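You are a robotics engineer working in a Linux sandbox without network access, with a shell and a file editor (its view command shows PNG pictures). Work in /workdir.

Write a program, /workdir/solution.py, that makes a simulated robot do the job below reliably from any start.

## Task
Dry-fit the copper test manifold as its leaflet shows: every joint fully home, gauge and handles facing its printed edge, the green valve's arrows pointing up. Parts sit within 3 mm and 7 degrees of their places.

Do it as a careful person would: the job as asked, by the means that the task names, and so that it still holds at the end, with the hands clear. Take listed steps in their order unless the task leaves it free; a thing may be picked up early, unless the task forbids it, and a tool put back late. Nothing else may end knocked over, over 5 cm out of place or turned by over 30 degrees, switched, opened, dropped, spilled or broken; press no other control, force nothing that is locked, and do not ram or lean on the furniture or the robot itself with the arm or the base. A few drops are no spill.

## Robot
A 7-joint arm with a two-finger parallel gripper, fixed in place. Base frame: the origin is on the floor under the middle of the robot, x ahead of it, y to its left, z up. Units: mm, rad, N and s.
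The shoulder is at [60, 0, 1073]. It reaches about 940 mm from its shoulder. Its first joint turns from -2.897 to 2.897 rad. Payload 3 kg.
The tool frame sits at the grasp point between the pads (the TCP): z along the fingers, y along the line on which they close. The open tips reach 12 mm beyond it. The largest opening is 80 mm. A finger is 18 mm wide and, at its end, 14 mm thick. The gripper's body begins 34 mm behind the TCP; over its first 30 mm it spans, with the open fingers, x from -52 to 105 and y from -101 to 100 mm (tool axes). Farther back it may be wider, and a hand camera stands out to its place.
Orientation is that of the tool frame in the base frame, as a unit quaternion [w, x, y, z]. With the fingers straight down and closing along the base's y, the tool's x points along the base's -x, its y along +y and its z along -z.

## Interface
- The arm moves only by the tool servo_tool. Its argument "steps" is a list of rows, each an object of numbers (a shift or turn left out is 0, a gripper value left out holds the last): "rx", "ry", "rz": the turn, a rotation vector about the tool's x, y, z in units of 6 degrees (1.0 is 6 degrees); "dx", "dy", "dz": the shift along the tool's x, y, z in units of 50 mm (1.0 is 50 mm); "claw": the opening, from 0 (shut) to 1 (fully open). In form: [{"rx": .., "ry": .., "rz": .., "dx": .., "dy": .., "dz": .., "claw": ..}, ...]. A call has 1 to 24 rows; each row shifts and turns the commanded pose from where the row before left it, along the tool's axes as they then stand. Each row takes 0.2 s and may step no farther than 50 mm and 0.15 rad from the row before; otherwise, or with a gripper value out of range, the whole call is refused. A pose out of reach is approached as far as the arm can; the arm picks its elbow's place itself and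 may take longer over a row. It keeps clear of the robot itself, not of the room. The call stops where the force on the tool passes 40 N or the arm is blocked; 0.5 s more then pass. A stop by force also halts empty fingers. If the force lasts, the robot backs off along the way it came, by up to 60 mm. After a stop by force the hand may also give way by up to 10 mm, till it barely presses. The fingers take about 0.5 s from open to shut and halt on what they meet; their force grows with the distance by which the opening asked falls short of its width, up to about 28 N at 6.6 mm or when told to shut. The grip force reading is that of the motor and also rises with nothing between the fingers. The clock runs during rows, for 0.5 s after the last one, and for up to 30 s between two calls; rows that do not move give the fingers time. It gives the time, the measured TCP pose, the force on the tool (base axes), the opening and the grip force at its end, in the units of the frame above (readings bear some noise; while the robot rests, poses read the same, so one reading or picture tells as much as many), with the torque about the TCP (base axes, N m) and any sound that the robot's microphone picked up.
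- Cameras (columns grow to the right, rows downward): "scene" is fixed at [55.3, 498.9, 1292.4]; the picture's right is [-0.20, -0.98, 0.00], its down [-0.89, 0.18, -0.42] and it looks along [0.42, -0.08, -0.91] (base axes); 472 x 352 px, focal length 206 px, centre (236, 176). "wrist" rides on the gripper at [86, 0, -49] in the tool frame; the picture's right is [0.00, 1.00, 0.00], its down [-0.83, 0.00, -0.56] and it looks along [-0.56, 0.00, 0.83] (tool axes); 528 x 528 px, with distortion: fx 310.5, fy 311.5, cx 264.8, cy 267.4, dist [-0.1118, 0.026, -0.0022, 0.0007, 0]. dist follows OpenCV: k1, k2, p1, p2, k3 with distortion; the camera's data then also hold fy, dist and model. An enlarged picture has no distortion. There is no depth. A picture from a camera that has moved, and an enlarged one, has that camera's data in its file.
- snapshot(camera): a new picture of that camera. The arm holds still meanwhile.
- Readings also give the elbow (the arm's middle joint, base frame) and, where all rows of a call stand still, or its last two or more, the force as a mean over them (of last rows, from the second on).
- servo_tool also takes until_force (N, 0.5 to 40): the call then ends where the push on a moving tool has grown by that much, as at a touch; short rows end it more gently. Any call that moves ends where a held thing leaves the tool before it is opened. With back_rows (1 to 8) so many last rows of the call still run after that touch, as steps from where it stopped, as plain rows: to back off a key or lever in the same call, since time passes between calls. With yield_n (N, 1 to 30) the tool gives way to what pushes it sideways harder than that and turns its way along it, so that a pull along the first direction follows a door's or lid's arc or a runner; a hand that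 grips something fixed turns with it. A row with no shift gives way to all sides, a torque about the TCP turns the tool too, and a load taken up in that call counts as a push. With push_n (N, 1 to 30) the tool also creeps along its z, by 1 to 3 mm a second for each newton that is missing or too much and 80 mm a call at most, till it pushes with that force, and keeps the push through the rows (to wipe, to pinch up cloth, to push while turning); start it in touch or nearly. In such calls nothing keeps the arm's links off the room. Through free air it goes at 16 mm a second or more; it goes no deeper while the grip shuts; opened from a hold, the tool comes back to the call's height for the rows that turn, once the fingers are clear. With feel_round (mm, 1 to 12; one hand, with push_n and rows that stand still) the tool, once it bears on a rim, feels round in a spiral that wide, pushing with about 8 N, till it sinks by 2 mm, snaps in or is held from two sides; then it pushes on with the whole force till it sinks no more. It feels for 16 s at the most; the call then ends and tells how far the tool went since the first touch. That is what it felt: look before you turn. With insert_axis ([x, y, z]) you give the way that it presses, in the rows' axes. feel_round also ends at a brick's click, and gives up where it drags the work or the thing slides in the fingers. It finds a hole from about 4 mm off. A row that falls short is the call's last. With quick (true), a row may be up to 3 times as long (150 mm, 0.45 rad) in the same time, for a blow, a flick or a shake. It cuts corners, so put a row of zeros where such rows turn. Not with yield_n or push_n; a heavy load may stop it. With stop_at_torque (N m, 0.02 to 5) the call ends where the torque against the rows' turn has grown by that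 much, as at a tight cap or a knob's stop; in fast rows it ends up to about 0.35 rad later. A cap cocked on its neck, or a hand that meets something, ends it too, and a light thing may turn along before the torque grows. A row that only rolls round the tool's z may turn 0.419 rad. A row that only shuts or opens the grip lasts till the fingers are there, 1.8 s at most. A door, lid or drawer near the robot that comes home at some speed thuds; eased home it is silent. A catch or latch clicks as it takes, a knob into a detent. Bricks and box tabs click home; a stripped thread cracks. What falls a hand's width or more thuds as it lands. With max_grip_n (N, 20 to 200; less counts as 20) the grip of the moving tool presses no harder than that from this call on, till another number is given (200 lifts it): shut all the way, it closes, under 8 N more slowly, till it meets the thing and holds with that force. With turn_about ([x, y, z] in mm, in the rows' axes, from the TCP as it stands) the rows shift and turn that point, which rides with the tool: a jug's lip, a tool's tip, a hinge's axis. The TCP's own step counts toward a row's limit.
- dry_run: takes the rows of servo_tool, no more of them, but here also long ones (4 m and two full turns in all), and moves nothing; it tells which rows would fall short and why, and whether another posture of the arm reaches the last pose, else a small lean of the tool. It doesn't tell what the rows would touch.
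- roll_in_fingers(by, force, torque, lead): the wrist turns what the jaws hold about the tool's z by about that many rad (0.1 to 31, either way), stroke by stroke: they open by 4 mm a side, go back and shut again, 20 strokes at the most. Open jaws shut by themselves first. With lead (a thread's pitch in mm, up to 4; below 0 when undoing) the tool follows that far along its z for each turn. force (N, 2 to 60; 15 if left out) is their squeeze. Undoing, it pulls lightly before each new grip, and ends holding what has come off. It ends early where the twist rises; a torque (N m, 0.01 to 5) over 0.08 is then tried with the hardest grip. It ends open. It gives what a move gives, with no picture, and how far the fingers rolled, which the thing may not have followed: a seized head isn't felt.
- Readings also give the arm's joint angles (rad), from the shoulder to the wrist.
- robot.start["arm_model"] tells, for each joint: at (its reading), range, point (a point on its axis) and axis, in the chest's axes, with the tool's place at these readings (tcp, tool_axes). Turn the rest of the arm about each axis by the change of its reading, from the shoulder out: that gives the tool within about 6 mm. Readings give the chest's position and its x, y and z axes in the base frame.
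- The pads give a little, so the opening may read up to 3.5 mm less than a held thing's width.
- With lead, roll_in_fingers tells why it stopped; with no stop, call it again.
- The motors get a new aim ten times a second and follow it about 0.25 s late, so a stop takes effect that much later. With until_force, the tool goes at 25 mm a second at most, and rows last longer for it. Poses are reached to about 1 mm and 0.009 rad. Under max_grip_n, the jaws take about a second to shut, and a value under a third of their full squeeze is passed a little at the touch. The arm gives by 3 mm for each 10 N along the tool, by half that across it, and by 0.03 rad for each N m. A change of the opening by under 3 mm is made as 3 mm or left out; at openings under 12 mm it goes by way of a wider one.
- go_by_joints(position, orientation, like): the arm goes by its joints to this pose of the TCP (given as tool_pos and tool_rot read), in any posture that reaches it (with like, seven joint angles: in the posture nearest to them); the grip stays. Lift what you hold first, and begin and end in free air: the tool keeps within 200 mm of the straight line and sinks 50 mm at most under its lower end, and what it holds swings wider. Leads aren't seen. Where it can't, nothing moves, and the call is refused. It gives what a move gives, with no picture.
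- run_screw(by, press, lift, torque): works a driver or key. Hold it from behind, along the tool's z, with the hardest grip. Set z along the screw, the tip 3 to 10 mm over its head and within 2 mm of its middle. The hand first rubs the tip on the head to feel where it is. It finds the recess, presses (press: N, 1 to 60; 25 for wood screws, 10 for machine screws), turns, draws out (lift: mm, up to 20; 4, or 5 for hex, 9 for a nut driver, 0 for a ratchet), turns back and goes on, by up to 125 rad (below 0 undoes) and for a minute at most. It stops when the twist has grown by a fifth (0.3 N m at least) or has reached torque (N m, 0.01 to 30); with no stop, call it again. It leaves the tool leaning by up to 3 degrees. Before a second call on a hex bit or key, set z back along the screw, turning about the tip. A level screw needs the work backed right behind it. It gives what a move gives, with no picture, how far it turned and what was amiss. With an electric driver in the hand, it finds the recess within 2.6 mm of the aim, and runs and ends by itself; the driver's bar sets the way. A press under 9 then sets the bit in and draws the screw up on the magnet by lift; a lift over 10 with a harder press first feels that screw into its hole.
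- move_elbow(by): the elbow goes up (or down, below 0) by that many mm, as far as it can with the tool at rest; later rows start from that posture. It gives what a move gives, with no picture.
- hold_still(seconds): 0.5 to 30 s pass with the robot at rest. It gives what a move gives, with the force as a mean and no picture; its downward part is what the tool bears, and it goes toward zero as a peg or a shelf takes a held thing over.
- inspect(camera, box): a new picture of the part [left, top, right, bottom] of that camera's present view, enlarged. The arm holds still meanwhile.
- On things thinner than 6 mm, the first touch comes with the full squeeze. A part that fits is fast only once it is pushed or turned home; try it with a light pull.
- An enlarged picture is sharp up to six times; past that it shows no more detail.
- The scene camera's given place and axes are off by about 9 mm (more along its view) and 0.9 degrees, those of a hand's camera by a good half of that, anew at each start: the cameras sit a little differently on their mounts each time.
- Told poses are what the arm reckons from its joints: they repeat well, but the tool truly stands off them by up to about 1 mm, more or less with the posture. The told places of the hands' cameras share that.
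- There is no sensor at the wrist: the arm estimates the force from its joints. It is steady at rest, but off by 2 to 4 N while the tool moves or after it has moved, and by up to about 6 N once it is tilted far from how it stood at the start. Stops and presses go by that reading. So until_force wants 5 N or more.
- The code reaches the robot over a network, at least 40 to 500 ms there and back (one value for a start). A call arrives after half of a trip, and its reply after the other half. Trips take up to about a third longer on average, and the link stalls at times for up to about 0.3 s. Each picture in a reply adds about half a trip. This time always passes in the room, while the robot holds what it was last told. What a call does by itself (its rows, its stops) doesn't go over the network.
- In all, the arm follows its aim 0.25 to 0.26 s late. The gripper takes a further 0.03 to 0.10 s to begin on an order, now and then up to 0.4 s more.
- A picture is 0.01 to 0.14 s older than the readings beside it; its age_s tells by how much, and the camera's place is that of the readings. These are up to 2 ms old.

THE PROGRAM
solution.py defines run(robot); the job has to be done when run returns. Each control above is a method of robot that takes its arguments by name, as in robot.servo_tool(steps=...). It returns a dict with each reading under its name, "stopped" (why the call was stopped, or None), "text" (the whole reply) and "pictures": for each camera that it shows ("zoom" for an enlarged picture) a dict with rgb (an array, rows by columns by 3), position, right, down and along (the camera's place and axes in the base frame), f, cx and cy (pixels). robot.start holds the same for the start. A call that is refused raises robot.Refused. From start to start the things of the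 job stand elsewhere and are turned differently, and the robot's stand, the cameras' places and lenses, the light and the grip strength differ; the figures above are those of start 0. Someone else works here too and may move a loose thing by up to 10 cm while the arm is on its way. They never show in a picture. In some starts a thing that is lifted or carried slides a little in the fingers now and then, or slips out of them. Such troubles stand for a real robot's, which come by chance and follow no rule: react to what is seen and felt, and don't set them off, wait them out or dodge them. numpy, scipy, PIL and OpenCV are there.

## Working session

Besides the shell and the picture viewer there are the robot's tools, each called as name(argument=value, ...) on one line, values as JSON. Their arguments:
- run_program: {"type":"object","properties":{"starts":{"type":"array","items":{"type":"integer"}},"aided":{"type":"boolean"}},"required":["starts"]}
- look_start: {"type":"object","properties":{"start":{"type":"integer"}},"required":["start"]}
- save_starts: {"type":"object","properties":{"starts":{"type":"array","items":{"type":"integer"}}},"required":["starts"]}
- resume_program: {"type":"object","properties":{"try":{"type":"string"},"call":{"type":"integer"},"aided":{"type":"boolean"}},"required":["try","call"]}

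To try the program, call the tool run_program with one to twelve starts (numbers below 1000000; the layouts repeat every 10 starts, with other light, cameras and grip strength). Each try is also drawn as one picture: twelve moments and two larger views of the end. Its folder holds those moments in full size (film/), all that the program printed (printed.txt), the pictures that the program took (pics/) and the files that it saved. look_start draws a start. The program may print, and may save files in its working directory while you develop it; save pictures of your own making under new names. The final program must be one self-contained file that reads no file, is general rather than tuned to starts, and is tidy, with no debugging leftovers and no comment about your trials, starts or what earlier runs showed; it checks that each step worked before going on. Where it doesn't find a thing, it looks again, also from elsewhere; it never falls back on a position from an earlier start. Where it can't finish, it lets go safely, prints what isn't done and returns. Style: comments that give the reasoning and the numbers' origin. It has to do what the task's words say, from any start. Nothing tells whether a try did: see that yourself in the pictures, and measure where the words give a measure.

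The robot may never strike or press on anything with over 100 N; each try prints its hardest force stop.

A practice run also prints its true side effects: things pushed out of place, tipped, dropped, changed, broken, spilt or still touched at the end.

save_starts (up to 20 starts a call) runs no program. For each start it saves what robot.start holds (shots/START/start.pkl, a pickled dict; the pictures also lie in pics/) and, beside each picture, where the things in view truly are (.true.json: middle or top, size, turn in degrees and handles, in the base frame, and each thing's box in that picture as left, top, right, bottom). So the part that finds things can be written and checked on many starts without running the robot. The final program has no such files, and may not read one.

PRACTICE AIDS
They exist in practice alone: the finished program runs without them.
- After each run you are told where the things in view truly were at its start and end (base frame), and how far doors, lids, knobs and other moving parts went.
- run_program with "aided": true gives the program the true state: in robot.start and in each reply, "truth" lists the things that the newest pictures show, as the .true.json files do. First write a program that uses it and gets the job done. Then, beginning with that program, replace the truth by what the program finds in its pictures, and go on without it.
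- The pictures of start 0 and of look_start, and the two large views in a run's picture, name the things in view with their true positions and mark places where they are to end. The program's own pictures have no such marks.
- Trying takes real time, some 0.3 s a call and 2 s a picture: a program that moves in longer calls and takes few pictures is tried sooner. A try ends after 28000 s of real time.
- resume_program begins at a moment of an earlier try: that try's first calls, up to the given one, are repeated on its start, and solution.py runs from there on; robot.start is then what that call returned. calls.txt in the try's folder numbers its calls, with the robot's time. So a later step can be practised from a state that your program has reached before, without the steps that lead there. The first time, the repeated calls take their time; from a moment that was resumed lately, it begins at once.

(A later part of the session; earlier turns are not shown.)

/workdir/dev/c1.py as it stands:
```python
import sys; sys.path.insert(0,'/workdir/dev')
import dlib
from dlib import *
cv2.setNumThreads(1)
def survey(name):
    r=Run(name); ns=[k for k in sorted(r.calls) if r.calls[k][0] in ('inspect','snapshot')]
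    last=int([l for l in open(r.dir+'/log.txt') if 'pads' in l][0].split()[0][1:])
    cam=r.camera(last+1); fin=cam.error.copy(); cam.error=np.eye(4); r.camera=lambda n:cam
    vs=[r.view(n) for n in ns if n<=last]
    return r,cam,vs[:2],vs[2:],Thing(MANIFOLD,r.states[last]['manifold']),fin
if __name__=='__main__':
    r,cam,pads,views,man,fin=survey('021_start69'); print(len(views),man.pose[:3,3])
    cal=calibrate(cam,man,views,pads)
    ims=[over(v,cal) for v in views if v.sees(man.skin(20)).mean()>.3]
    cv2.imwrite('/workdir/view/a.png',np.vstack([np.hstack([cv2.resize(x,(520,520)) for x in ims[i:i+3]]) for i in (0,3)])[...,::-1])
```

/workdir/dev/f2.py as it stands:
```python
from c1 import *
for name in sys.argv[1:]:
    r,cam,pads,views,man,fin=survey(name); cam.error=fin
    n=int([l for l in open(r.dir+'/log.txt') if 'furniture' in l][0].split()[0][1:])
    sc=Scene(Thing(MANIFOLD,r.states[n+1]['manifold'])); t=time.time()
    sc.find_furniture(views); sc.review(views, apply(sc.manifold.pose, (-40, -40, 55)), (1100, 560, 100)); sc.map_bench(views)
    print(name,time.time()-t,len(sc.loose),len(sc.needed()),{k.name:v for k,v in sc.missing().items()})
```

```bash
cd /workdir; cat src/i_job.py
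```

```text
# ----------------------------------------------------------------------------- the job

HOVER = 13.0        # a part waits so far over its joint; the camera then still sees the rim below it
ASIDE = 130.0       # a part put down keeps so far from the sockets, out of the hand's way there
CLEARLY = 0.55      # with so many of its edges met, it's known how a part sits in the hand


class Lost(Exception):
    """The job can't go on."""


def attempt(action, *arguments):
    """Does something and tells whether it went as planned. Numerical errors count as mishaps too:
    they come of pictures that show too little, and the next ones will differ."""
    try:
        action(*arguments)
    except (Mishap, ValueError, cv2.error) as mishap:
        log('MISHAP', mishap, '' if isinstance(mishap, Mishap) else __import__('traceback').format_exc())  # dev
        print(f'Set back: {mishap}.')
        return False
    return True


class Job:
    def __init__(self, robot):
        self.arm = Arm(robot)
        self.planner, self.scene = self.arm.planner, None
        self.touched = False    # whether the hand has touched anything since the last inspection
        self.reseated = Counter()
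        self.trapped = None     # a part that the hand couldn't get at
        self.unfound = Counter()    # the kinds that the last search of the whole bench left missing

    def things(self, *without):
        return self.scene.things(*without) if self.scene else []

    # ---- looking

    def tour(self, target, number, distances, pitches, radius=None, subject=None, lowest=0.0):
        """Pictures of a target from so many directions, as different as the arm can make them
        and, if there is a subject, with as little as possible in front of it."""
        arm, things = self.arm, self.things()
        poses, looks, costs = self.planner.viewpoints(arm.camera, target, distances, pitches, things, lowest)
        costs += 0.3 * RANDOM.random(len(costs))    # so that looking again isn't looking the same way
        # The first look at the gauge is at its dial or its back.
        edge_on = 2 * ramp(np.abs(looks @ subject.pose[:3, 1]), 0.5, 0.2) if subject and subject.kind is GAUGE else 0
        if subject is not None:
            probes = apply(subject.pose, subject.kind.probes[:16])
            near = [(t.kind.shape, inverse(t.pose)) for t in self.things(subject) if t.distance(target) < 200]
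            for i, eye in enumerate(apply(poses, arm.camera.in_tool[None, :3, 3])[:, 0]):
                hidden = [shape.hides(apply(into, eye), apply(into, probes), 3) for shape, into in near]
                costs[i] += 2.5 * np.any(hidden, 0).mean()
        views = []
        while len(views) < number and np.isfinite(costs).any():
            swing = np.abs(arm.chain.roll(poses) - arm.chain.roll(arm.tool))
            best = np.argmin(costs + 0.12 * swing + (0 if views else edge_on))
            try:
                arm.go(poses[best], things)
            except Mishap:
                log('view', sys.exc_info()[1])  # dev
                costs[best] = np.inf
                continue
            views.append(arm.picture(None if radius is None else target, radius))
            costs += 3 * ramp(angle_between(looks, looks[best]), 1.1, 0)
        if subject is not None and not views:
            raise Mishap(f'the camera cannot get a look at the {subject.kind.name}')
        return views

    def overview(self, target, number):
        """Whole pictures from above everything on the bench."""
        return self.tour(target, number, (400, 460), (55, 68, 82), lowest=self.scene.bench + 295)

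    def get_bearings(self):
        """Finds the manifold, calibrates the camera on it and surveys the bench."""
        arm, shoulder = self.arm, self.arm.chain.shoulder
        arm.shift(Z * max(arm.ceiling - 30 - arm.tool[2, 3], 1))
        pads = []
        for opening, box in ((24, [165, 320, 365, 520]), (80, [90, 178, 440, 528])):
            arm.open(opening)
            pads.append(arm.camera.take(arm.robot.inspect(camera='wrist', box=box)['pictures']['zoom'], arm.opening))
        views, manifold = [], None
        for azimuths in ((60, 22, -16), (-55, 3, 41, 100), (-95, 140)):
            for azimuth in np.radians(azimuths):
                place = shoulder + rot(Z * azimuth) @ (430, 0, 10)
                arm.go(pose(downward(azimuth, -0.15), place), [])
                views.append(arm.picture())
            arm.camera.cast = arm.camera.cast + bench_tint(views)
            manifold = find_manifold(views)
            if manifold:
                break
        else:
            raise Lost('the manifold was not found')
        scene = self.scene = Scene(manifold)
        self.planner.bench = scene.bench
        for _ in range(3):
            for x in (400, 190, -30, -240, -440):
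                views += self.overview(apply(manifold.pose, (x, -30, 30)), 3)
            arm.camera.cast = arm.camera.cast + bench_tint(views)
            scene.manifold = calibrate(arm.camera, manifold, views, pads)
            if scene.manifold.merit > 0.5:
                break
            arm.camera.error = np.eye(4)
            manifold = scene.manifold = find_manifold(views) or manifold
        else:
            raise Lost('the pictures of the manifold do not agree')
        self.planner.bench, arm.ceiling = scene.bench, scene.bench + 340
        scene.find_furniture(views)
        scene.review(views, apply(scene.manifold.pose, (-40, -40, 55)), (1100, 560, 100))
        scene.map_bench(views)
        report(self)  # dev

    def search_near(self, point):
        """Looks over the bench round a point for parts that have been moved or have fallen."""
        middle = np.append(point[:2], self.scene.bench + 30)
        before = list(self.scene.loose)  # dev
        self.scene.review(self.overview(middle, 4), middle + 40 * Z, (520, 520, 130))
        log('search_near', [(t.kind.name, self.scene.local(t.centre).round(), round(t.merit, 2)) for t in self.scene.loose if t not in before])  # dev

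    def search_all(self):
        """Looks over the bench again, bit by bit and from closer by, till no part is missing."""
        scene = self.scene
        scene.loose = scene.needed()
        for x, y in [*product((-100, 130, -330, 350, -530), [20]), *product((-420, -140, 140, 400), [-170]), (560, 0)]:
            middle = apply(scene.manifold.pose, (x, y, 35))
            views = self.tour(middle, 4, (300, 380), (45, 65, 85))
            scene.review(views, middle + 70 * Z, (360, 420, 200))
            log('search_all', x, y, [(t.kind.name, self.scene.local(t.centre).round(), round(t.merit, 2)) for t in scene.loose])  # dev
            if not scene.missing():
                break
        self.unfound = scene.missing()

    def examine(self, part):
        """Looks closely at a part and its neighbours. Gives the part as it's found afresh, and
        the views; it may also turn out to be gone, or to be another kind. What stands behind it
        can fool two views, so it takes four to tell that."""
        scene, middle, found = self.scene, part.centre, [part]

        def nearest(things):
            return min(things, key=lambda thing: np.linalg.norm(thing.centre - middle))

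        for number in (2, 4):
            views = self.tour(middle, number, (240, 320), (38, 52, 70), 70 + part.kind.shape.reach, nearest(found))
            scene.loose = [thing for thing in scene.loose if thing not in found]
            found = scene.review(views, middle, (150, 150, 70 + 2 * part.kind.shape.reach))
            log('examine', part.kind.name, scene.local(middle).round(), [(t.kind.name, scene.local(t.centre).round(), round(t.merit, 2), t.note, tr(t)) for t in found])  # dev
            same = [thing for thing in found if thing.kind is part.kind and scene.credible(thing)]
            if same or not found:
                break
        if not same:
            self.search_near(middle)
            raise Mishap(f'the {part.kind.name} is not where it was seen')
        part = nearest(same)
        if part.kind is CHECK and arrow_vote(part, views, self.things(part)) < 0:
            part.pose = part.pose @ CHECK.flip(X)
        if part.kind is GAUGE and dial_vote(part, views, self.things(part)) < 0:
            part.pose = part.pose @ GAUGE.flip(Z)
        return part, views

    # ---- choosing

    def slot_pose(self, slot):
        return self.scene.manifold.pose @ slot.pose

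    def spots(self, part, things):
        """A few free places on the bench, near the part and out of the way, with a fee for each."""
        scene = self.scene
        places = scene.places[(scene.off_row(scene.places) > ASIDE) & (scene.local(scene.places)[:, 1] < 100)]
        free = np.minimum(gap(places + 18 * Z, things, 100), 100)
        radius = np.linalg.norm((places - self.arm.chain.shoulder)[:, :2], axis=1)
        fees = (100 - free) / 40 + np.linalg.norm(places - part.centre, axis=1) / 500 + np.abs(radius - 560) / 400
        # The hand has to lean to raise a lying part, and needs room for that.
        fees += 3 * ramp(gap(places, [t for t in scene.loose if t.lies and t in things], 220), 220, 120)
        fees[free < part.kind.shape.reach + 8] = np.inf
        chosen = []
        while len(chosen) < 5 and np.isfinite(fees).any():
            chosen.append((places[fees.argmin()], fees.min()))
            fees[np.linalg.norm(places - chosen[-1][0], axis=1) < 90] = np.inf
        return chosen

    def resting_places(self, part, things, rests, chance=0.0):
        """The End at which the part rests on a free spot, turned like one of the rests."""
        spots, shape, poses, fees = self.spots(part, things), part.kind.shape, [], []
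        for rest in rests:
            foot = np.append((rest @ shape.centre)[:2], (shape.skin(3) @ rest[2]).min())
            for turn in rot(np.outer(np.arange(16) * np.pi / 8, Z)):
                for place, fee in spots:
                    poses.append(pose(turn @ rest, place - turn @ foot))
                    fees.append(fee + chance * RANDOM.random())
        if not poses:
            raise Mishap('there is no free spot on the bench')
        return End(np.array(poses), fees - np.min(fees), 0.5)

    def plan_move(self, part, slot=None):
        """The next Move for a part, or None, and whether it goes into the slot. It does if the part
        is of that kind and one grip serves both ends at ease; else the part is put where it can be
        gripped better, standing if it can be. Each such stop on the bench costs 2."""
        kind, things, plan, options = part.kind, self.things(part), self.planner.plan, [(np.inf, None, False)]
        hold = self.planner.take(part, things)
        if hold is None:
            return None, False

        def least():
            return min(option[0] for option in options)

        here = End(alike(part), 0.0, 0.5, hold.skew)
        ends = [(self.resting_places(part, things, [kind.standing]), 2)]
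        if slot and kind is slot.kind and not hold.skew:
            ends.insert(0, (End(self.slot_pose(slot) @ equivalents(kind, flips=kind is BEND), 0.0, 1.0), 0))
        for end, toll in ends:
            if least() > 4 and (move := plan(part, things, end, here)):
                options.append((move.cost + toll, move, toll == 0))
        # Else it's first laid where it can be raised from; that place is found from the far end.
        for rests in [kind.lying] + ([] if kind.spins else [[part.pose[:3, :3]]]):
            for end, toll in ends[::-1]:
                if least() > 6.5 and (later := plan(part, things, end, self.resting_places(part, things, rests))):
                    if move := plan(part, things, End(later.source @ equivalents(kind), 0.0, 0.5), here):
                        options.append((move.cost + 1 + (later.cost + toll) / 2 + 3, move, False))
        # As a last resort, any other place and face may do better than this one.
        for rests in (kind.lying, alike(part)[:1, :3, :3]):
            if least() < np.inf:
                break
            if move := plan(part, things, self.resting_places(part, things, rests, 2), here, 14):
                options.append((move.cost, move, False))
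        return min(options, key=lambda option: option[0])[1:]

    def access(self, part, things):
        """What it costs to take hold of a part; 5 stands for all that's worse."""
        move = self.planner.plan(part, things, limit=5)
        return move.cost if move else 5

    def choose(self, kind):
        """Of the loose parts of a kind, one that is easy to take and near the sockets."""
        def rank(part):
            return min(self.scene.off_row(part.centre) / 70, 3)

        parts = sorted((part for part in self.scene.needed() if part.kind is kind), key=rank)
        best, least = parts[0], np.inf
        for part in parts if len(parts) > 1 else []:
            if rank(part) < least and (cost := rank(part) + self.access(part, self.things(part))) < least:
                best, least = part, cost
        return best

    def in_the_way(self, chosen):
        """A part that lies where a slot is, or that the hand would no longer get at with ease once
        the slots before its own are filled."""
        empty = [slot for slot in SLOTS if slot not in self.scene.fitted]
        for part in self.scene.needed():
            own = max((i for i, slot in enumerate(empty) if slot.kind is part.kind), default=len(empty))
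            ghosts = [Thing(slot.kind, self.slot_pose(slot)) for slot in empty[:own]]
            away = gap(part.skin(6), ghosts, 220).min()
            # For a part far out, the arm stretches low over the bench.
            far = np.linalg.norm((part.centre - self.arm.chain.shoulder)[:2]) > 760
            if part is chosen or (away > (220 if part.lies else 120) and not far):
                continue
            later = self.access(part, self.things(part, chosen) + ghosts)
            if away < 4 or (later > 1.8 and later > self.access(part, self.things(part)) + 1):
                return part
            if later == 5 and part.lies and self.access(part, self.things(*self.scene.loose) + ghosts) == 5:
                return part

    def blocker(self, part, works):
        """The next part to take away so that something `works` among the things that are left, or
        None. All other parts are thought away, and put back one by one as long as it still works:
        first the fitted ones, from the bottom up."""
        fitted = self.scene.fitted
        below = {fitted[slot]: [fitted.get(other) for other in slot.below] for slot in SLOTS if slot in fitted}
        gone = [*below, *(t for t in self.scene.needed() if t is not part)]
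        if works(self.things(part, *gone)) is None:
            return None
        for thing in list(gone):
            rest = [t for t in gone if t is not thing]
            if not set(below.get(thing, ())) & set(gone) and works(self.things(part, *rest)) is not None:
                gone = rest
        tops = [t for t in gone[::-1] if not any(t in lower for lower in below.values())]
< truncated lines 276-414 >
....standing, arm.load.pose[:3, :3], downward(0) @ arm.held.pose[:3, :3]):
            goals, fees, *_ = self.resting_places(arm.load, things, [rest])
            # The fingertips may reach a little lower than the part does.
            goals, fees = np.concatenate([goals, shifted(goals, 5 * Z)]), np.concatenate([fees, fees + 5])
            goal = self.planner.place(arm.held, arm.loose_opening, things, goals, fees)
            if goal is not None:
                return self.put_down(goal)
        raise Mishap(f'the {arm.held.kind.name} cannot be put down')

    def joint_pose(self, slot, goal, view):
        """The goal moved onto the joint as the view shows it; a stack may lean a little."""
        if not slot.below:
            plate = polish(self.scene.manifold, [view], [self.arm.load], [1, 1, 1e-3, 1e-5, 1e-5, 1e-5], (1.5, 0.7),
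                           close_to=goal[:3, 3])
            return shifted(goal, (plate.pose - self.scene.manifold.pose)[:3, 3])
        mouths = []
        for below in slot.below:
            part = self.scene.fitted[below]
            seen = polish(part, [view], self.things(part) + [self.arm.load], SWAYING, (2, 1, 0.5))
            mouths.append(apply(seen.pose, Z * (part.kind.height - JOINT / 2)))
            log('joint', (seen.centre - part.centre)[:2], seen.merit, self.scene.local(mouths[-1])[:2])  # dev
        turn = np.eye(3)
        if len(mouths) == 2:
            turn = rot(Z * wrap(heading(mouths[1] - mouths[0]) - heading(self.scene.manifold.pose[:3, 0])))
        return pose(turn @ goal[:3, :3], np.append(np.mean(mouths, 0)[:2], goal[2, 3]))

    def line_up(self, slot, nominal):
        """Holds the load just over its joint, by sight. Gives the pose in which it's home."""
        arm = self.arm
        for _ in range(5):
            view = self.check_load(apply(nominal, [(x, 0, 0) for x in slot.joints]))
            if arm.held.merit < CLEARLY:
                raise Mishap(f'the {slot.kind.name} cannot be made out in the fingers')
            goal = self.joint_pose(slot, nominal, view)
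            tool = goal @ inverse(arm.held.pose)
            if self.planner.slack(tool[None], hand_points(arm.loose_opening), self.things())[0] < -2.5:
                raise Mishap(f'the {slot.kind.name} has slid too far in the fingers')
            if angle_between(arm.load.pose[:3, 2], goal[:3, 2]) > 0.2:
                self.carry(nominal, LIFT)       # so wide a turn of the hand needs a planned way
                continue
            hover = shifted(tool, Z * (JOINT + HOVER))
            off = np.abs(hover - arm.tool)[:3].dot([30, 30, 30, 1]).max()
            arm.settle(hover)
            if off < 5:
                return goal
        raise Mishap(f'the {slot.kind.name} keeps moving in the fingers')

    def push_home(self, goal):
        """Lowers the load into its joint by touch. Gives how far it stays above the goal."""
        arm = self.arm

        def proud():
            return arm.load.pose[2, 3] - goal[2, 3]

        def press(within):
            if 0.8 < proud() < within:
                arm.feel(line(arm.tool, shifted(arm.tool, -Z * (proud() + 7)), 1), 16)
                log('push', proud(), arm.now['force'], (arm.load.pose - goal)[:2, 3])  # dev

        arm.feel(line(arm.tool, shifted(arm.tool, -Z * (proud() + 9)), 2), 7)
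        log('touch', proud(), arm.now['force'])  # dev
        press(JOINT - 6)
        if proud() > 5:
            arm.servo([{}, {}], push_n=12, feel_round=5, insert_axis=(-Z @ arm.tool[:3, :3]).tolist())
            log('round', proud(), (arm.load.pose - goal)[:2, 3], arm.now['stopped'])  # dev
            press(JOINT - 4)
        return proud()

    def lean_of(self, slot, part):
        """How far a fitted part's axis, at half its height, lies beside its place."""
        middle = Z * part.kind.height / 2
        return (apply(part.pose, middle) - apply(self.slot_pose(slot), middle)) * (X + Y)

    def set_upright(self, slot):
        """Each joint has a degree of play, and a stack may stay as it's left. So the load is let go
        right over its socket, or rather a little behind: the handles pull toward the printed edge."""
        if slot.below:
            self.arm.shift(np.clip(0.7 * self.scene.manifold.pose[:3, 1] - self.lean_of(slot, self.arm.load), -4, 4))

    def insert(self, slot, nominal):
        """Carries the load over its joint, lines it up and pushes it home."""
        arm = self.arm
        self.carry(nominal, LIFT)
        for highest in (5, 5, JOINT / 2):
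            goal = self.line_up(slot, nominal)
            arm.shift(-Z * (HOVER - 4))
            # Well in, it's safe to let go; whether it's fully home is then seen from the side. It may sit
            # higher in the hand than the picture told, but if it meets nothing, it has missed the joint.
            if -7 < self.push_home(goal) < highest:
                self.set_upright(slot)
                self.scene.fitted[slot] = Thing(slot.kind, goal)
                return self.withdraw()
            arm.shift(Z * max(goal[2, 3] + JOINT + HOVER - arm.load.pose[2, 3], 1))
        self.scene.sound -= set(slot.below)
        raise Mishap(f'{slot.name} would not go home')

    # ---- checking

    def measure(self, slot, least=0.4):
        """Looks at a fitted part from the side, where its height shows; at least this share of its
        edges and colours must be there. Gives how far it stands above its place, how far it's
        turned, and the views."""
        scene, part = self.scene, self.scene.fitted[slot]
        views = self.tour(part.centre, 2, (230, 320), (25, 40), part.kind.shape.reach + 25, part)
        seen = on_joint(part, views, self.things(part))
        _, right = scene.shows(seen, views, instead_of=part)
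        fault = inverse(self.slot_pose(slot)) @ seen.pose
        turn = 0.0 if part.kind.spins or part.kind is BEND else heading(fault[:3, 0])
        log('verify', slot.name, fault[:3, 3], np.degrees(fault[:2, 2]), np.degrees(turn), seen.merit, right, tr(seen), tr(Thing(seen.kind, self.slot_pose(slot))))  # dev
        if min(seen.merit, right) < least:
            scene.forget(part)
            self.search_near(part.centre)
            raise Mishap(f'{slot.name} is not in its joint')
        scene.fitted[slot] = seen
        if part.kind is CHECK and arrow_vote(seen, views, self.things(seen)) < 0:
            scene.forget(seen)
            scene.loose.append(seen)
            raise Mishap("the check valve's arrows point down")
        return fault[2, 3], turn, views

    def reseat(self, slot, move, high, turn, views):
        """Takes hold of a fitted part where it is, turns it back, pushes it down and sets it upright."""
        arm, part = self.arm, move.part
        self.grasp(move, views)
        try:
            axis = pose(p=part.centre * Z + part.pose[:3, 3] * (X + Y))
            turns = pose(rot(np.outer(np.linspace(0, -turn, int(abs(turn) / 0.03) + 2), Z)))
            path = axis @ turns @ inverse(axis) @ arm.tool
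            slack = self.planner.slack(path, hand_points(arm.loose_opening), self.things())
            free = np.logical_and.accumulate(slack > -1)
            if free.sum() > 1:
                arm.feel(path[free], 12)
            arm.feel(line(arm.tool, shifted(arm.tool, -Z * (high + 7)), 1), 20 if high > 1 else 7)
            self.set_upright(slot)
        finally:
            self.scene.fitted[slot] = arm.load
            self.withdraw()

    def make_sure(self, slot):
        """Checks a fitted part, and puts it right where it is if the hand can. A long twist would
        drag the parts below along, so such a part is fitted anew."""
        for tries_left in (2, 1, 0):
            high, turn, views = self.measure(slot)
            part, fault = self.scene.fitted[slot], max(high / 3, abs(turn) / np.radians(7))
            # The fault is a share of what the task allows; half of that is worth a correction. So is a lean
            # at the top of a stack, but for the handwheel's, whose weight takes up all play at once.
            leans = part.kind in (GAUGE, SILENCER) and np.linalg.norm(self.lean_of(slot, part)) > 2
            worth_it = abs(turn) < 0.35 and (fault >= 0.5 or (leans and self.reseated[slot] < 2))
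            if not (worth_it and tries_left and (move := self.planner.plan(part, self.things(part)))):
                break
            self.reseated[slot] += 1
            self.reseat(slot, move, high, turn, views)
        if fault > 0.9:
            self.take_down(slot)
            raise Mishap(f'{slot.name} is out of place and has to be fitted anew')
        self.scene.sound.add(slot)

    def take_down(self, slot):
        """One step toward emptying a slot: what stands on its part or hems it in comes off first."""
        while above := [other for other in self.scene.fitted if slot in other.below]:
            slot = above[0]
        part = self.scene.fitted[slot]
        self.set_aside(self.blocker(part, lambda things: self.planner.take(part, things, 6)) or part)

    # ---- the steps

    def handle(self, move, views, slot=None):
        """Picks a part up and puts it into a slot, or else on the bench."""
        log('move', bool(slot), move.cost, move.width, move.skew, inverse(move.grip)[:3, 3].round(), 'lean', [round(np.degrees(angle_between((T @ move.grip)[:3, 2], -Z))) for T in (move.source, move.goal)])  # dev
        source = self.scene.slot_of(move.part)
        self.grasp(move, views)
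        if source:
            self.draw_off(source)
        self.arm.shift(Z * LIFT)
        if slot:
            self.insert(slot, move.goal)
        else:
            self.put_down(move.goal)

    def set_aside(self, part):
        """Takes a part out of the way, also one that is already fitted."""
        scene = self.scene
        slot = scene.slot_of(part)
        log('aside', part.kind.name, slot and slot.name)  # dev
        if slot:
            *_, views = self.measure(slot)
            part = scene.fitted[slot]
            scene.sound -= set(slot.below)
        else:
            part, views = self.examine(part)
        move, _ = self.plan_move(part)
        if move is None:
            raise Mishap(f'the hand cannot get at the {part.kind.name}')
        self.handle(move, views)

    def free(self, part):
        """One step toward getting at a part: another is taken away, or else it's pushed."""
        other = self.blocker(part, lambda things: self.planner.take(part, things, 6))
        for way in [] if other else self.pushes(part)[:6]:
            if (start := self.planner.plan_push(part, way, self.things(part))) is not None:
                return self.nudge(part, start, way)
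            if other := self.blocker(part, lambda things: self.planner.plan_push(part, way, things)):
                break
        if other is None:
            self.planner.refused.clear()    # what failed before gets another chance
            raise Mishap(f'the hand cannot get at the {part.kind.name}')
        self.set_aside(other)

    def take_stock(self, slot):
        """Seeks missing parts at once, since the stacks may later hem them in. One that slipped over
        its joint may have dropped into it, so the slot itself is looked at first."""
        scene = self.scene

        def none_at_hand():
            return scene.missing()[slot.kind] == scene.wanted(slot.kind)

        self.unfound &= scene.missing()
        if slot.kind in scene.missing() - self.unfound or none_at_hand():
            scene.fitted[slot] = Thing(slot.kind, self.slot_pose(slot))
            try:
                return self.measure(slot, 0.6)
            except Mishap:
                scene.fitted.pop(slot, None)
        if scene.missing() - self.unfound or none_at_hand():
            self.search_all()
        if none_at_hand():
            raise Lost(f'no {slot.kind.name} can be found')

    def advance(self, slot):
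        """One move of one part toward filling the slot."""
        self.take_stock(slot)
        if slot in self.scene.fitted:
            return
        # A part that is being freed comes first, or else what was taken off for it would be put back.
        part = self.trapped
        if part not in self.scene.loose:
            part = self.choose(slot.kind)
            part = self.in_the_way(part) or part
        part, views = self.examine(part)
        move, direct = self.plan_move(part, slot)
        self.trapped = None if move else part
        if move:
            self.handle(move, views, slot if direct else None)
        else:
            self.free(part)

    def step(self, slot):
        """One step toward having a slot filled and checked."""
        arm = self.arm
        try:
            if arm.held:
                self.unload()
            elif slot in self.scene.fitted:
                self.make_sure(slot)
            else:
                self.advance(slot)
        except Dropped:
            where = arm.load.centre
            arm.open(80)
            self.search_near(where)
            raise

    def build(self):
        """Always works at the first slot that isn't filled and checked. Later work may turn a handle
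        or lift a joint, so it ends with an inspection in which nothing has to be touched. The top
        parts' heights tell of all the joints below them."""
        if not any(attempt(self.get_bearings) for _ in range(3)):
            raise Lost('the bench could not be surveyed')
        telling = {s for s in SLOTS if not s.kind.spins or all(s not in other.below for other in SLOTS)}
        steps = Counter()
        while True:
            self.touched = False
            while slot := next((slot for slot in SLOTS if slot not in self.scene.sound), None):
                log('=====', slot.name, self.arm.now['t'])  # dev
                steps[slot] += 1
                if steps[slot] > 25:
                    raise Lost(f'{slot.name} could not be fitted')
                attempt(self.step, slot)
            if not self.touched:
                return
            log('===== inspection', self.arm.now['t'])  # dev
            self.scene.sound -= telling

    def stand_clear(self):
        """Leaves the hand empty, high over the bench."""
        arm = self.arm
        if arm.held and not attempt(self.unload):
            # Straight down, till something bears the load.
            attempt(arm.feel, line(arm.tool, shifted(arm.tool, Z * (self.scene.bench - arm.tool[2, 3])), 2), 6)
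            attempt(self.withdraw)
        attempt(arm.rise, self.things())


def run(robot):
    job = Job(robot)
    try:
        job.build()
    except Lost as trouble:
        print(f'Stopped, since {trouble}.')
    job.stand_clear()
    undone = [slot.name for slot in SLOTS if not job.scene or slot not in job.scene.sound]
    print('Not done: ' + ', '.join(undone) + '.' if undone else 'The manifold is dry-fitted and checked.')
    finish(job)  # dev
```

```bash
cd /workdir; sed -n 274,416p src/i_job.py
```

```text
                gone = rest
        tops = [t for t in gone[::-1] if not any(t in lower for lower in below.values())]
        return next((t for t in tops if self.planner.take(t, self.things(t))), None)

    def pushes(self, part):
        """Ways for the fingertips to push a lying part along its axis, a little off that, or across
        it, the best first: to where it can be gripped, or at least to a freer and nearer place."""
        fixed, remoteness, options = [self.scene.manifold, *self.scene.furniture], self.scene.remoteness, []
        turns = np.add.outer((0, np.pi), (0, 0.45, -0.45, np.pi / 2)) + heading(part.pose[:3, 2])
        for ahead in rot(np.outer(turns, Z))[..., 0]:
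            for length in (25, 60, 110, 180):
                moved, way = Thing(part.kind, shifted(part.pose, length * ahead)), (length + CLOSE) * ahead
                # It mustn't go toward the bench's rim.
                if (remoteness(moved.centre) > max(remoteness(part.centre) + 3, 10)
                        or self.planner.plan_push(part, way, fixed) is None):
                    break
                hold = self.planner.take(moved, fixed, 6)
                options.append((length / 150 + np.linalg.norm(moved.centre - self.arm.chain.shoulder) / 100
                                + (hold.cost if hold else 7), way))
        return [way for _, way in sorted(options, key=lambda option: option[0])]

    # ---- handling

    def grasp(self, move, views):
        """Closes the fingers on the part, after a last look from just before it."""
        arm, scene, part = self.arm, self.scene, move.part
        goal = skewed(move.source @ move.grip, move.skew)
        arm.go(goal @ pose(p=-STAND_OFF * Z), self.things(), then=goal)
        view = arm.picture(part.centre, part.kind.shape.reach + 15)
        seen = polish(Thing(part.kind, move.source), views + [view], self.things(part), FREE, (1.5, 0.7))
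        in_sight, right = scene.shows(part, [view])
        alone = polish(seen, [view], self.things(part), FREE / 10, (0.7,))
        log('pick', (seen.centre - part.centre), seen.merit, alone.merit, in_sight, right, tr(seen))  # dev
        # A pipe that is seen end on shows little of its colour, but fine edges.
        if in_sight > 0.3 and alone.merit < (0.35 if right > 0.4 else 0.65):
            raise Mishap(f'the {part.kind.name} has been moved')
        goal, opening = skewed(seen.pose @ move.grip, move.skew), opening_for(move.width, move.skew)
        # The bench's height is known better than the part's, and the fingertips stay above it.
        goal = shifted(goal, Z * max(scene.bench + 0.7 - apply(goal, hand_points(opening))[:, 2].min(), 0))
        self.touched = True
        arm.open(opening)
        arm.settle(goal @ pose(p=-32 * Z))
        if not arm.land(goal, 8, 5, early=3):
            self.planner.refused.append(goal)
            self.withdraw()
            raise Mishap(f'the fingers met something on the way to the {part.kind.name}')
        arm.shut()
        log('grip', arm.opening, move.width, (inverse(goal) @ arm.tool)[:3, 3])  # dev
        # The pads give, so the opening reads up to 3.5 mm less; a hexagon may be held by its flats.
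        if not -5.5 < arm.opening - move.width < 2.5:
            arm.open(max(opening, arm.loose_opening))
            self.withdraw()
            raise Mishap(f'the fingers did not close on the {part.kind.name} as planned')
        scene.forget(part)
        arm.held = Thing(part.kind, inverse(arm.tool) @ goal @ inverse(move.grip))
        arm.held.pose[1, 3] = inverse(move.grip)[1, 3]      # the pads have centred it

    def nudge(self, part, start, way):
        """Pushes a part out of a place where the fingers can't get round it."""
        arm, self.touched = self.arm, True
        self.planner.pushes_made += 1
        log('nudge', part.kind.name, self.scene.manifold.pose[:3, :3].T @ way, self.planner.chain.polar(start))  # dev
        arm.go(start @ pose(p=-STAND_OFF * Z), self.things(), then=start)
        arm.shut()
        arm.settle(start @ pose(p=-32 * Z))
        if arm.land(start, 8, 5, early=3):
            arm.feel(line(arm.tool, shifted(start, way), 5), 9)
            part.pose = shifted(part.pose, (arm.tool - start)[:3, 3] - CLOSE * unit(way))
        self.withdraw()

    def withdraw(self):
        """Lets go, and backs off along the fingers; the second half only as far as the elbow has room."""
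        arm = self.arm
        if arm.held:
            arm.open(arm.loose_opening)
        path = line(arm.tool, arm.tool @ pose(p=-STAND_OFF * Z), 12)
        arm.glide(path[:max(4, np.sum(arm.chain.most_room(path[:, :3, 3], path[:, :3, 2]) > 0.15))])
        arm.open(80)

    def check_load(self, *more):
        """Measures how the part sits in the hand, in a picture that also shows these points."""
        arm = self.arm
        load = arm.load
        points = np.vstack([apply(load.pose, load.kind.probes), arm.tool[:3, 3], *more])
        view = arm.picture_of(points, 12)
        arm.held = in_hand(arm.held, view, self.things())
        log('   ', tr(arm.load))  # dev
        return view

    def carry(self, goal, height):
        """Carries the load to so high over a pose of the part."""
        grip = inverse(self.arm.held.pose)
        self.arm.go(shifted(goal, Z * height) @ grip, self.things(), then=goal @ grip)

    def draw_off(self, slot):
        """Draws the load most of the way off its joint. It may jam there and take the part below along.
        A side force of some 15 N, the way that the stack leans, binds the lower joints harder by
        their longer levers; a picture then has to show that they have stayed."""
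        arm, scene, home, rise = self.arm, self.scene, self.arm.tool, Z * (JOINT - 4)
        below = [scene.fitted[other] for other in slot.below]

        def came_along(part, view):
            known = self.things(part) + [arm.load]
            stayed, risen = (polish(Thing(part.kind, T), [view], known, RESTING, (1.5, 0.7)).merit
                             for T in (part.pose, shifted(part.pose, rise)))
            log('draw off', part.kind.name, stayed, risen)  # dev
            return risen > stayed + 0.08

        for lean in (2.5, 3.5, 3.5):
            start = shifted(home, -lean * scene.manifold.pose[:3, 1])
            arm.glide(np.concatenate([line(arm.tool, start), line(start, shifted(start, rise), 1.5)]))
            view = arm.picture_of(np.vstack([arm.load.skin(10), *(part.skin(10) for part in below)]), 12)
            if not any(came_along(part, view) for part in below):
                return
            arm.feel(line(arm.tool, shifted(home, -4 * Z), 2), 15)
        scene.fitted[slot] = arm.load
        self.withdraw()
        raise Mishap(f'{slot.name} does not come off alone')

    def put_down(self, goal):
        """Sets the load down on the bench, by touch."""
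        arm = self.arm
        self.carry(goal, LIFT)
        self.check_load()
        tool = goal @ inverse(arm.held.pose)
        if angle_between(tool[:3, 2], arm.tool[:3, 2]) > 0.12 and arm.held.merit > CLEARLY:
            raise Mishap(f'the {arm.held.kind.name} has swivelled in the fingers, so its place is chosen anew')
        if self.planner.slack(tool[None], hand_points(arm.loose_opening), self.things())[0] < -1.5:
            # It has slid in the fingers, so it goes down as it hangs.
            tool = shifted(arm.tool, Z * (self.scene.bench - arm.load.skin(3)[:, 2].min()))
        arm.settle(shifted(tool, Z * (10 if arm.held.merit > CLEARLY else 30)))
        arm.land(shifted(tool, -Z * 12), 5, 1.5, early=14.5)
        log('put', (arm.tool - tool)[:3, 3])  # dev
        self.scene.loose.append(arm.load)
        self.withdraw()

    def unload(self):
        """Gets the hand free after a mishap: the load goes down standing, or as it hangs, or else
        with the fingers straight down, where it may tip over as they open."""
        arm, things = self.arm, self.things()
        for rest in (arm.held.kind.standing, arm.load.pose[:3, :3], downward(0) @ arm.held.pose[:3, :3]):
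            goals, fees, *_ = self.resting_places(arm.load, things, [rest])
            # The fingertips may reach a little lower than the part does.
```

```bash
cd /workdir/dev; export OMP_NUM_THREADS=1 OPENBLAS_NUM_THREADS=1; cp f2.py f3.py; cat >> f3.py <<'E'
    import resource; print('peak MB', resource.getrusage(resource.RUSAGE_SELF).ru_maxrss/1024)
E
sed -i 's/^    sc=Scene/    import resource; print("before MB", resource.getrusage(resource.RUSAGE_SELF).ru_maxrss\/1024)\n    sc=Scene/' f3.py; python f3.py 037_start120; free -m; grep -n "=====\|MISHAP" ../runs/037_start126/log.txt | sed -n '1,200p' | awk -F'[][]' '{print $2, $3}' | tail -60
```

```text
before MB 124.9765625
037_start120 57.96770882606506 16 16 {}
peak MB 667.9453125
               total        used        free      shared  buff/cache   available
Mem:            3984         392        3173          13         657        3591
Swap:              0           0           0
688 1139s  ===== the short riser over socket 5 1412.40
716 1164s  ===== the short riser over socket 5 1461.90
720 1167s  ===== the hose tail over socket 2 1468.10
746 1194s  ===== the hose tail over socket 2 1518.70
750 1198s  ===== the short riser over socket 3 1525.10
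777 1226s  ===== the short riser over socket 3 1576.30
781 1231s  ===== the silencer over socket 5 1582.00
805 1256s  ===== the silencer over socket 5 1623.60
809 1259s  ===== the gauge over socket 1 1629.30
833 1291s  ===== the gauge over socket 1 1671.20
857 1332s  ===== the return bend over socket 3 and 4 1727.10
882 1357s  ===== the return bend over socket 3 and 4 1769.20
887 1362s  ===== inspection 1779.30
887 1362s  ===== the ball cock over socket 1 1779.30
891 1367s  MISHAP the ball cock over socket 1 stays out of place 
891 1367s  ===== the ball cock over socket 1 1786.70
897 1374s  MISHAP the ball cock over socket 1 stays out of place 
897 1374s  ===== the ball cock over socket 1 1797.10
901 1380s  MISHAP the ball cock over socket 1 stays out of place 
901 1380s  ===== the ball cock over socket 1 1804.60
907 1388s  MISHAP the ball cock over socket 1 stays out of place 
907 1388s  ===== the ball cock over socket 1 1815.10
911 1393s  MISHAP the ball cock over socket 1 stays out of place 
911 1393s  ===== the ball cock over socket 1 1822.50
915 1399s  MISHAP the ball cock over socket 1 stays out of place 
915 1399s  ===== the ball cock over socket 1 1829.70
919 1404s  MISHAP the ball cock over socket 1 stays out of place 
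919 1404s  ===== the ball cock over socket 1 1837.50
923 1409s  MISHAP the ball cock over socket 1 stays out of place 
923 1409s  ===== the ball cock over socket 1 1844.80
927 1416s  MISHAP the ball cock over socket 1 stays out of place 
927 1416s  ===== the ball cock over socket 1 1852.30
933 1424s  MISHAP the ball cock over socket 1 stays out of place 
933 1424s  ===== the ball cock over socket 1 1863.00
937 1430s  MISHAP the ball cock over socket 1 stays out of place 
937 1430s  ===== the ball cock over socket 1 1870.20
941 1437s  MISHAP the ball cock over socket 1 stays out of place 
941 1437s  ===== the ball cock over socket 1 1878.20
945 1444s  MISHAP the ball cock over socket 1 stays out of place 
945 1444s  ===== the ball cock over socket 1 1886.30
949 1450s  MISHAP the ball cock over socket 1 stays out of place 
949 1450s  ===== the ball cock over socket 1 1893.80
955 1457s  MISHAP the ball cock over socket 1 stays out of place 
955 1457s  ===== the ball cock over socket 1 1904.60
959 1463s  MISHAP the ball cock over socket 1 stays out of place 
959 1463s  ===== the ball cock over socket 1 1911.80
963 1469s  MISHAP the ball cock over socket 1 stays out of place 
963 1469s  ===== the ball cock over socket 1 1919.50
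967 1475s  MISHAP the ball cock over socket 1 stays out of place 
967 1475s  ===== the ball cock over socket 1 1927.00
971 1480s  MISHAP the ball cock over socket 1 stays out of place 
971 1480s  ===== the ball cock over socket 1 1934.50
975 1485s  MISHAP the ball cock over socket 1 stays out of place 
975 1485s  ===== the ball cock over socket 1 1941.70
979 1490s  MISHAP the ball cock over socket 1 stays out of place 
979 1490s  ===== the ball cock over socket 1 1949.30
983 1495s  MISHAP the ball cock over socket 1 stays out of place 
983 1495s  ===== the ball cock over socket 1 1956.30
987 1502s  MISHAP the ball cock over socket 1 stays out of place 
987 1502s  ===== the ball cock over socket 1 1963.40
```

```bash
cd /workdir; cat src/e_search.py
```

```text
# ----------------------------------------------------------------------------- finding things

RANDOM = np.random.default_rng(0)


def sphere(n):
    """Directions spread evenly by the golden angle."""
    z, turn = 1 - (2 * np.arange(n) + 1) / n, np.arange(n) * np.pi * (3 - np.sqrt(5))
    return np.column_stack([np.sqrt(1 - z * z) * np.cos(turn), np.sqrt(1 - z * z) * np.sin(turn), z])


DIRECTIONS = sphere(120)    # about 18 degrees apart, which moves a pipe's outline by 1 % of its radius


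@lru_cache(None)
def looks_of(kind, faces=110, edges=90):
    """What a kind shows toward each direction: points on its faces with their colours and the
    area that each stands for, and points on its edges with their tangents and share of length."""
    shape, looks = kind.shape, []
    corners = np.vstack([s.corners for s in shape.solids]) - shape.centre
    colours = np.array([s.colour for s in shape.solids])
    for direction in DIRECTIONS:
        eye, R = shape.centre + 30 * shape.reach * direction, frame_along(direction)
        low, high = (corners @ R).min(0)[:2], (corners @ R).max(0)[:2]
        grid = np.stack(np.meshgrid(*np.linspace(low, high, 36).T), -1).reshape(-1, 2)
        cell = (high - low) / 35
        rays = shape.centre + (grid + RANDOM.uniform(-0.5, 0.5, grid.shape) * cell) @ R[:, :2].T - eye
        t = shape.entries(eye, rays)
        hits = np.flatnonzero(np.isfinite(t.min(0)))
        i = hits[np.linspace(0, len(hits) - 1, faces).astype(int)]
        pitch = shape.reach / 25
        points, tangents = shape.edges(eye, pitch)
        j = np.linspace(0, len(points) - 1, edges).astype(int)
        seen = np.linalg.norm(np.cross(tangents[j], direction), axis=1)
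        looks.append((eye + rays[i] * t.min(0)[i, None], colours[t.argmin(0)[i]], len(hits) * cell.prod() / faces,
                      points[j], tangents[j], seen * len(points) * pitch / edges))
    return [np.array(column, int if k == 1 else np.float32) for k, column in enumerate(zip(*looks))]


class Evidence:
    """One view, ready to judge guesses. A pixel speaks for a guess as far as it fits the guess's
    colour better than that of what is already known to be there."""

    def __init__(self, view, known):
        self.view, self.clear = view, view.clear()
        self.fits = view.colours()
        self.depth, colour = view.render(known)
        expected = np.take_along_axis(self.fits, np.where(colour < 0, GREY, colour)[None], 0)
        self.gain = (self.fits - np.maximum(expected, 0.35)) * self.clear
        self.gain[ANY] = 0
        self.grain = view.grain() * self.clear
        self.depth = np.where(self.clear > 0, self.depth, 0)
        self.blurred = {}

    def maps(self, kind, blur):
        """The maps of gain and grain, blurred by so many pixels."""
        colours = tuple(sorted({s.colour for s in kind.shape.solids}))
        if (colours, blur) not in self.blurred:
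            gain = np.zeros_like(self.gain)
            for c in colours:
                gain[c] = cv2.GaussianBlur(self.gain[c], (0, 0), blur)
            # Blur spreads a thin edge out, so it's raised again.
            grain = [cv2.GaussianBlur(g, (0, 0), blur) * np.hypot(1, blur / 1.5) for g in self.grain]
            self.blurred[colours, blur] = gain.reshape(len(gain), -1), [g.ravel() for g in grain]
        return self.blurred[colours, blur]

    def spots(self, P, points, slack):
        """The pixels (flat index and u, v) of each guess's points, and whether they're in sight."""
        uvw = points @ np.swapaxes(P[:, :, :3], 1, 2) + P[:, None, :, 3]
        depth = np.maximum(uvw[..., 2], 1)
        u, v = uvw[..., 0] / depth, uvw[..., 1] / depth
        width, height = self.view.size
        inside = (u > 0) & (u < width - 1) & (v > 0) & (v < height - 1) & (depth > 20)
        index = np.where(inside, (v + 0.5).astype(np.int32) * width + (u + 0.5).astype(np.int32), 0)
        return index, u, v, inside & (depth < self.depth.ravel()[index] + slack)

    def facing(self, kind, poses):
        toward = ((self.view.eye - poses[:, :3, 3])[:, None] @ poses[:, :3, :3])[:, 0] - kind.shape.centre
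        bins = (toward @ DIRECTIONS.T).argmax(1)
        return [column[bins] for column in looks_of(kind)], (self.view.matrix @ poses).astype(np.float32)

    def score(self, kind, poses, blur):
        """The area (mm^2) that speaks for each pose; an edge counts as a strip a twelfth of the
        thing's reach wide, and a missing one counts against it."""
        (faces, colours, area, edges, tangents, length), P = self.facing(kind, poses)
        gain, grain = self.maps(kind, blur)
        index, _, _, seen = self.spots(P, faces, 3 + blur)
        score = area * (gain[colours, index] * seen).sum(1)
        index, u, v, seen = self.spots(P, edges, 3 + blur)
        step = tangents @ np.swapaxes(P[:, :, :3], 1, 2)
        du, dv = step[..., 0] - u * step[..., 2], step[..., 1] - v * step[..., 2]
        match = ((dv * dv - du * du) * grain[0][index] - 2 * du * dv * grain[1][index]) / (du * du + dv * dv + 1e-9)
        return score + kind.shape.reach / 12 * ((np.minimum(match, 1) - 0.25) * seen * length).sum(1)

    def tally(self, thing):
        """Of the thing's coloured faces: the share that is in sight, and the share that is in
        sight and has the right colour."""
        (faces, colours, *_), P = self.facing(thing.kind, thing.pose[None])
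        index, _, _, seen = self.spots(P, faces, 3)
        counts = (colours != GREY) & (colours != ANY)
        fit = self.fits.reshape(len(self.fits), -1)[colours, index]
        return np.array([(seen & counts).sum(), (fit * (seen & counts)).sum()]) / max(counts.sum(), 8)


def support(thing, sheets):
    """The area that speaks for a thing, as a mean over the sharp pictures."""
    return np.mean([sheet.score(thing.kind, thing.pose[None], 0.8) for sheet in sheets])


def search(kind, sheets, guesses, penalty=lambda kind, poses: 0, free=1, keep=24):
    """The best pose near any of the guesses, and its score. The best guesses breed: each is
    replaced by its best random neighbour, while the blur and the steps shrink together. Steps
    go by the pixel, so the sheets' scale sets how far the search reaches; `free` weights the
    three shifts and three turns."""
    centre = kind.shape.centre
    pixel = 1 / np.mean([sheet.view.scale(apply(guesses[0], centre)) for sheet in sheets])

    def judge(poses, blur):
        return np.mean([sheet.score(kind, poses, blur) for sheet in sheets], 0) - penalty(kind, poses)

    scores = judge(guesses, 3.0)
    for blur in (3.0, 2.0, 1.3, 0.8):
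        best = np.argsort(-scores)[:keep]
        guesses, keep = guesses[best], max(keep // 2, 3)
        for shrink in (1.0, 0.7, 0.5):
            poses = np.repeat(guesses, 14, 0)
            step = RANDOM.normal(0, blur * pixel * shrink, (len(poses), 6)) * free
            step *= RANDOM.random(step.shape) < 0.6
            step[::14] = 0
            R, middle = rot(step[:, 3:] * 2 / kind.shape.reach) @ poses[:, :3, :3], apply(poses, centre[None])[:, 0]
            poses = pose(R, middle + step[:, :3] - R @ centre)
            scores = judge(poses, blur).reshape(-1, 14)
            guesses, scores = poses[np.arange(len(scores)) * 14 + scores.argmax(1)], scores.max(1)
    return guesses[scores.argmax()], scores.max()


def outline_in(view, kind, known, pitch):
    """A function from a pose to the kind's edges that this view shows."""
    depth = np.where(view.clear() > 0, view.render(known)[0], 0)
    depth = cv2.erode(np.minimum(depth, 1e4).astype(np.float32), np.ones((3, 3), np.uint8))

    def outline(T):
        points, tangents = kind.shape.edges(apply(inverse(T), view.eye), pitch)
        local = apply(inverse(view.pose) @ T, points)
        seen = local[:, 2] < sample(depth, view.pixels(local)) + 4
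        return points[seen], tangents[seen]
    return outline


def polish(thing, views, known, prior, spreads, about=None, close_to=None, within=0.5):
    """Lays the thing's edges on those in the views. `prior` holds how far it may shift along the
    axes of the frame `about` (else the base's, at its centre) and turn about them. Gives the new
    thing; its merit is the share of its edges that were met. With `close_to`, only the edges round
    that point are used."""
    kind = thing.kind
    centre, reach = (thing.centre, kind.shape.reach) if close_to is None else (close_to, 30)
    about = pose(p=centre) if about is None else about
    inner = inverse(about) @ thing.pose

    def moved(x):
        return about @ motion(x) @ inner

    sights = []
    for view in views:
        view = view.around(centre, reach + 8, min(view.scale(centre), 4.0))
        outline = outline_in(view, kind, known, max(1.5, reach / 50))
        sights.append(Sight(view, lambda x, outline=outline: outline(moved(x)),
                            lambda x, into=inverse(view.pose): into @ moved(x)))
    x, met = align(sights, np.zeros(6), prior, spreads, within)
    # Nothing shows how a round part is turned about its axis, so that is left as it was.
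    twist = rotvec((inverse(thing.pose) @ moved(x))[:3, :3])[2] * kind.spins
    return Thing(kind, moved(x) @ pose(rot(-Z * twist)), met)


def volume(sheets, colours, frame, low, high, pitch):
    """For each colour, its mean gain over the views at the points of a box in a frame, as an
    array by z, y and x. It's high only where the views agree that something new is there."""
    size = np.maximum(((np.array(high) - low) / pitch).astype(int), 1)
    total = np.zeros((len(colours) + 1,) + tuple(size[::-1]), np.float32)
    for sheet in sheets:
        maps = [*np.maximum(sheet.gain[colours], -0.3), sheet.clear.astype(np.float32)]
        maps = [cv2.merge(maps[i:i + 4]) for i in range(0, len(maps), 4)]
        P = sheet.view.matrix @ frame @ pose(np.eye(3) * pitch, low)
        u, v = np.meshgrid(np.arange(size[0]), np.arange(size[1]))
        for k in range(size[2]):
            H = np.column_stack([P[:, 0], P[:, 1], P[:, 3] + k * P[:, 2]])
            ahead = H[2, 0] * u + H[2, 1] * v + H[2, 2] > 50
            layer = np.dstack([cv2.warpPerspective(m, H, tuple(size[:2]), flags=cv2.WARP_INVERSE_MAP) for m in maps])
            total[:, k] += np.moveaxis(layer, 2, 0) * ahead
    return total[:-1] / np.maximum(total[-1], 2.5)


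def peaks(field, frame, low, pitch, least):
    """The field's local maxima as (value, point in the base frame), the highest first."""
    field = ndimage.gaussian_filter(field, 0.8)
    where = np.argwhere((field == ndimage.maximum_filter(field, 5)) & (field > least))
    found = zip(field[tuple(where.T)], apply(frame, low + where[:, ::-1] * pitch))
    return sorted(found, key=lambda peak: -peak[0])


def guesses_at(kind, colour, seeds, turns):
    """Poses with these turns that put a point of this colour on one of the seeds."""
    marked, n = [s for s in kind.shape.solids if s.colour == colour], len(turns)
    points = np.vstack([(s.surface(max(4, kind.shape.reach / 20)) * 0.7 + 0.3 * s.corners.mean(0)) for s in marked])
    anchors = points[RANDOM.integers(len(points), size=n)]
    return pose(turns, np.array(seeds)[RANDOM.integers(len(seeds), size=n)] - (turns @ anchors[..., None])[..., 0])


def any_heading(n):
    return rot(np.outer(RANDOM.uniform(-np.pi, np.pi, n), Z))
```

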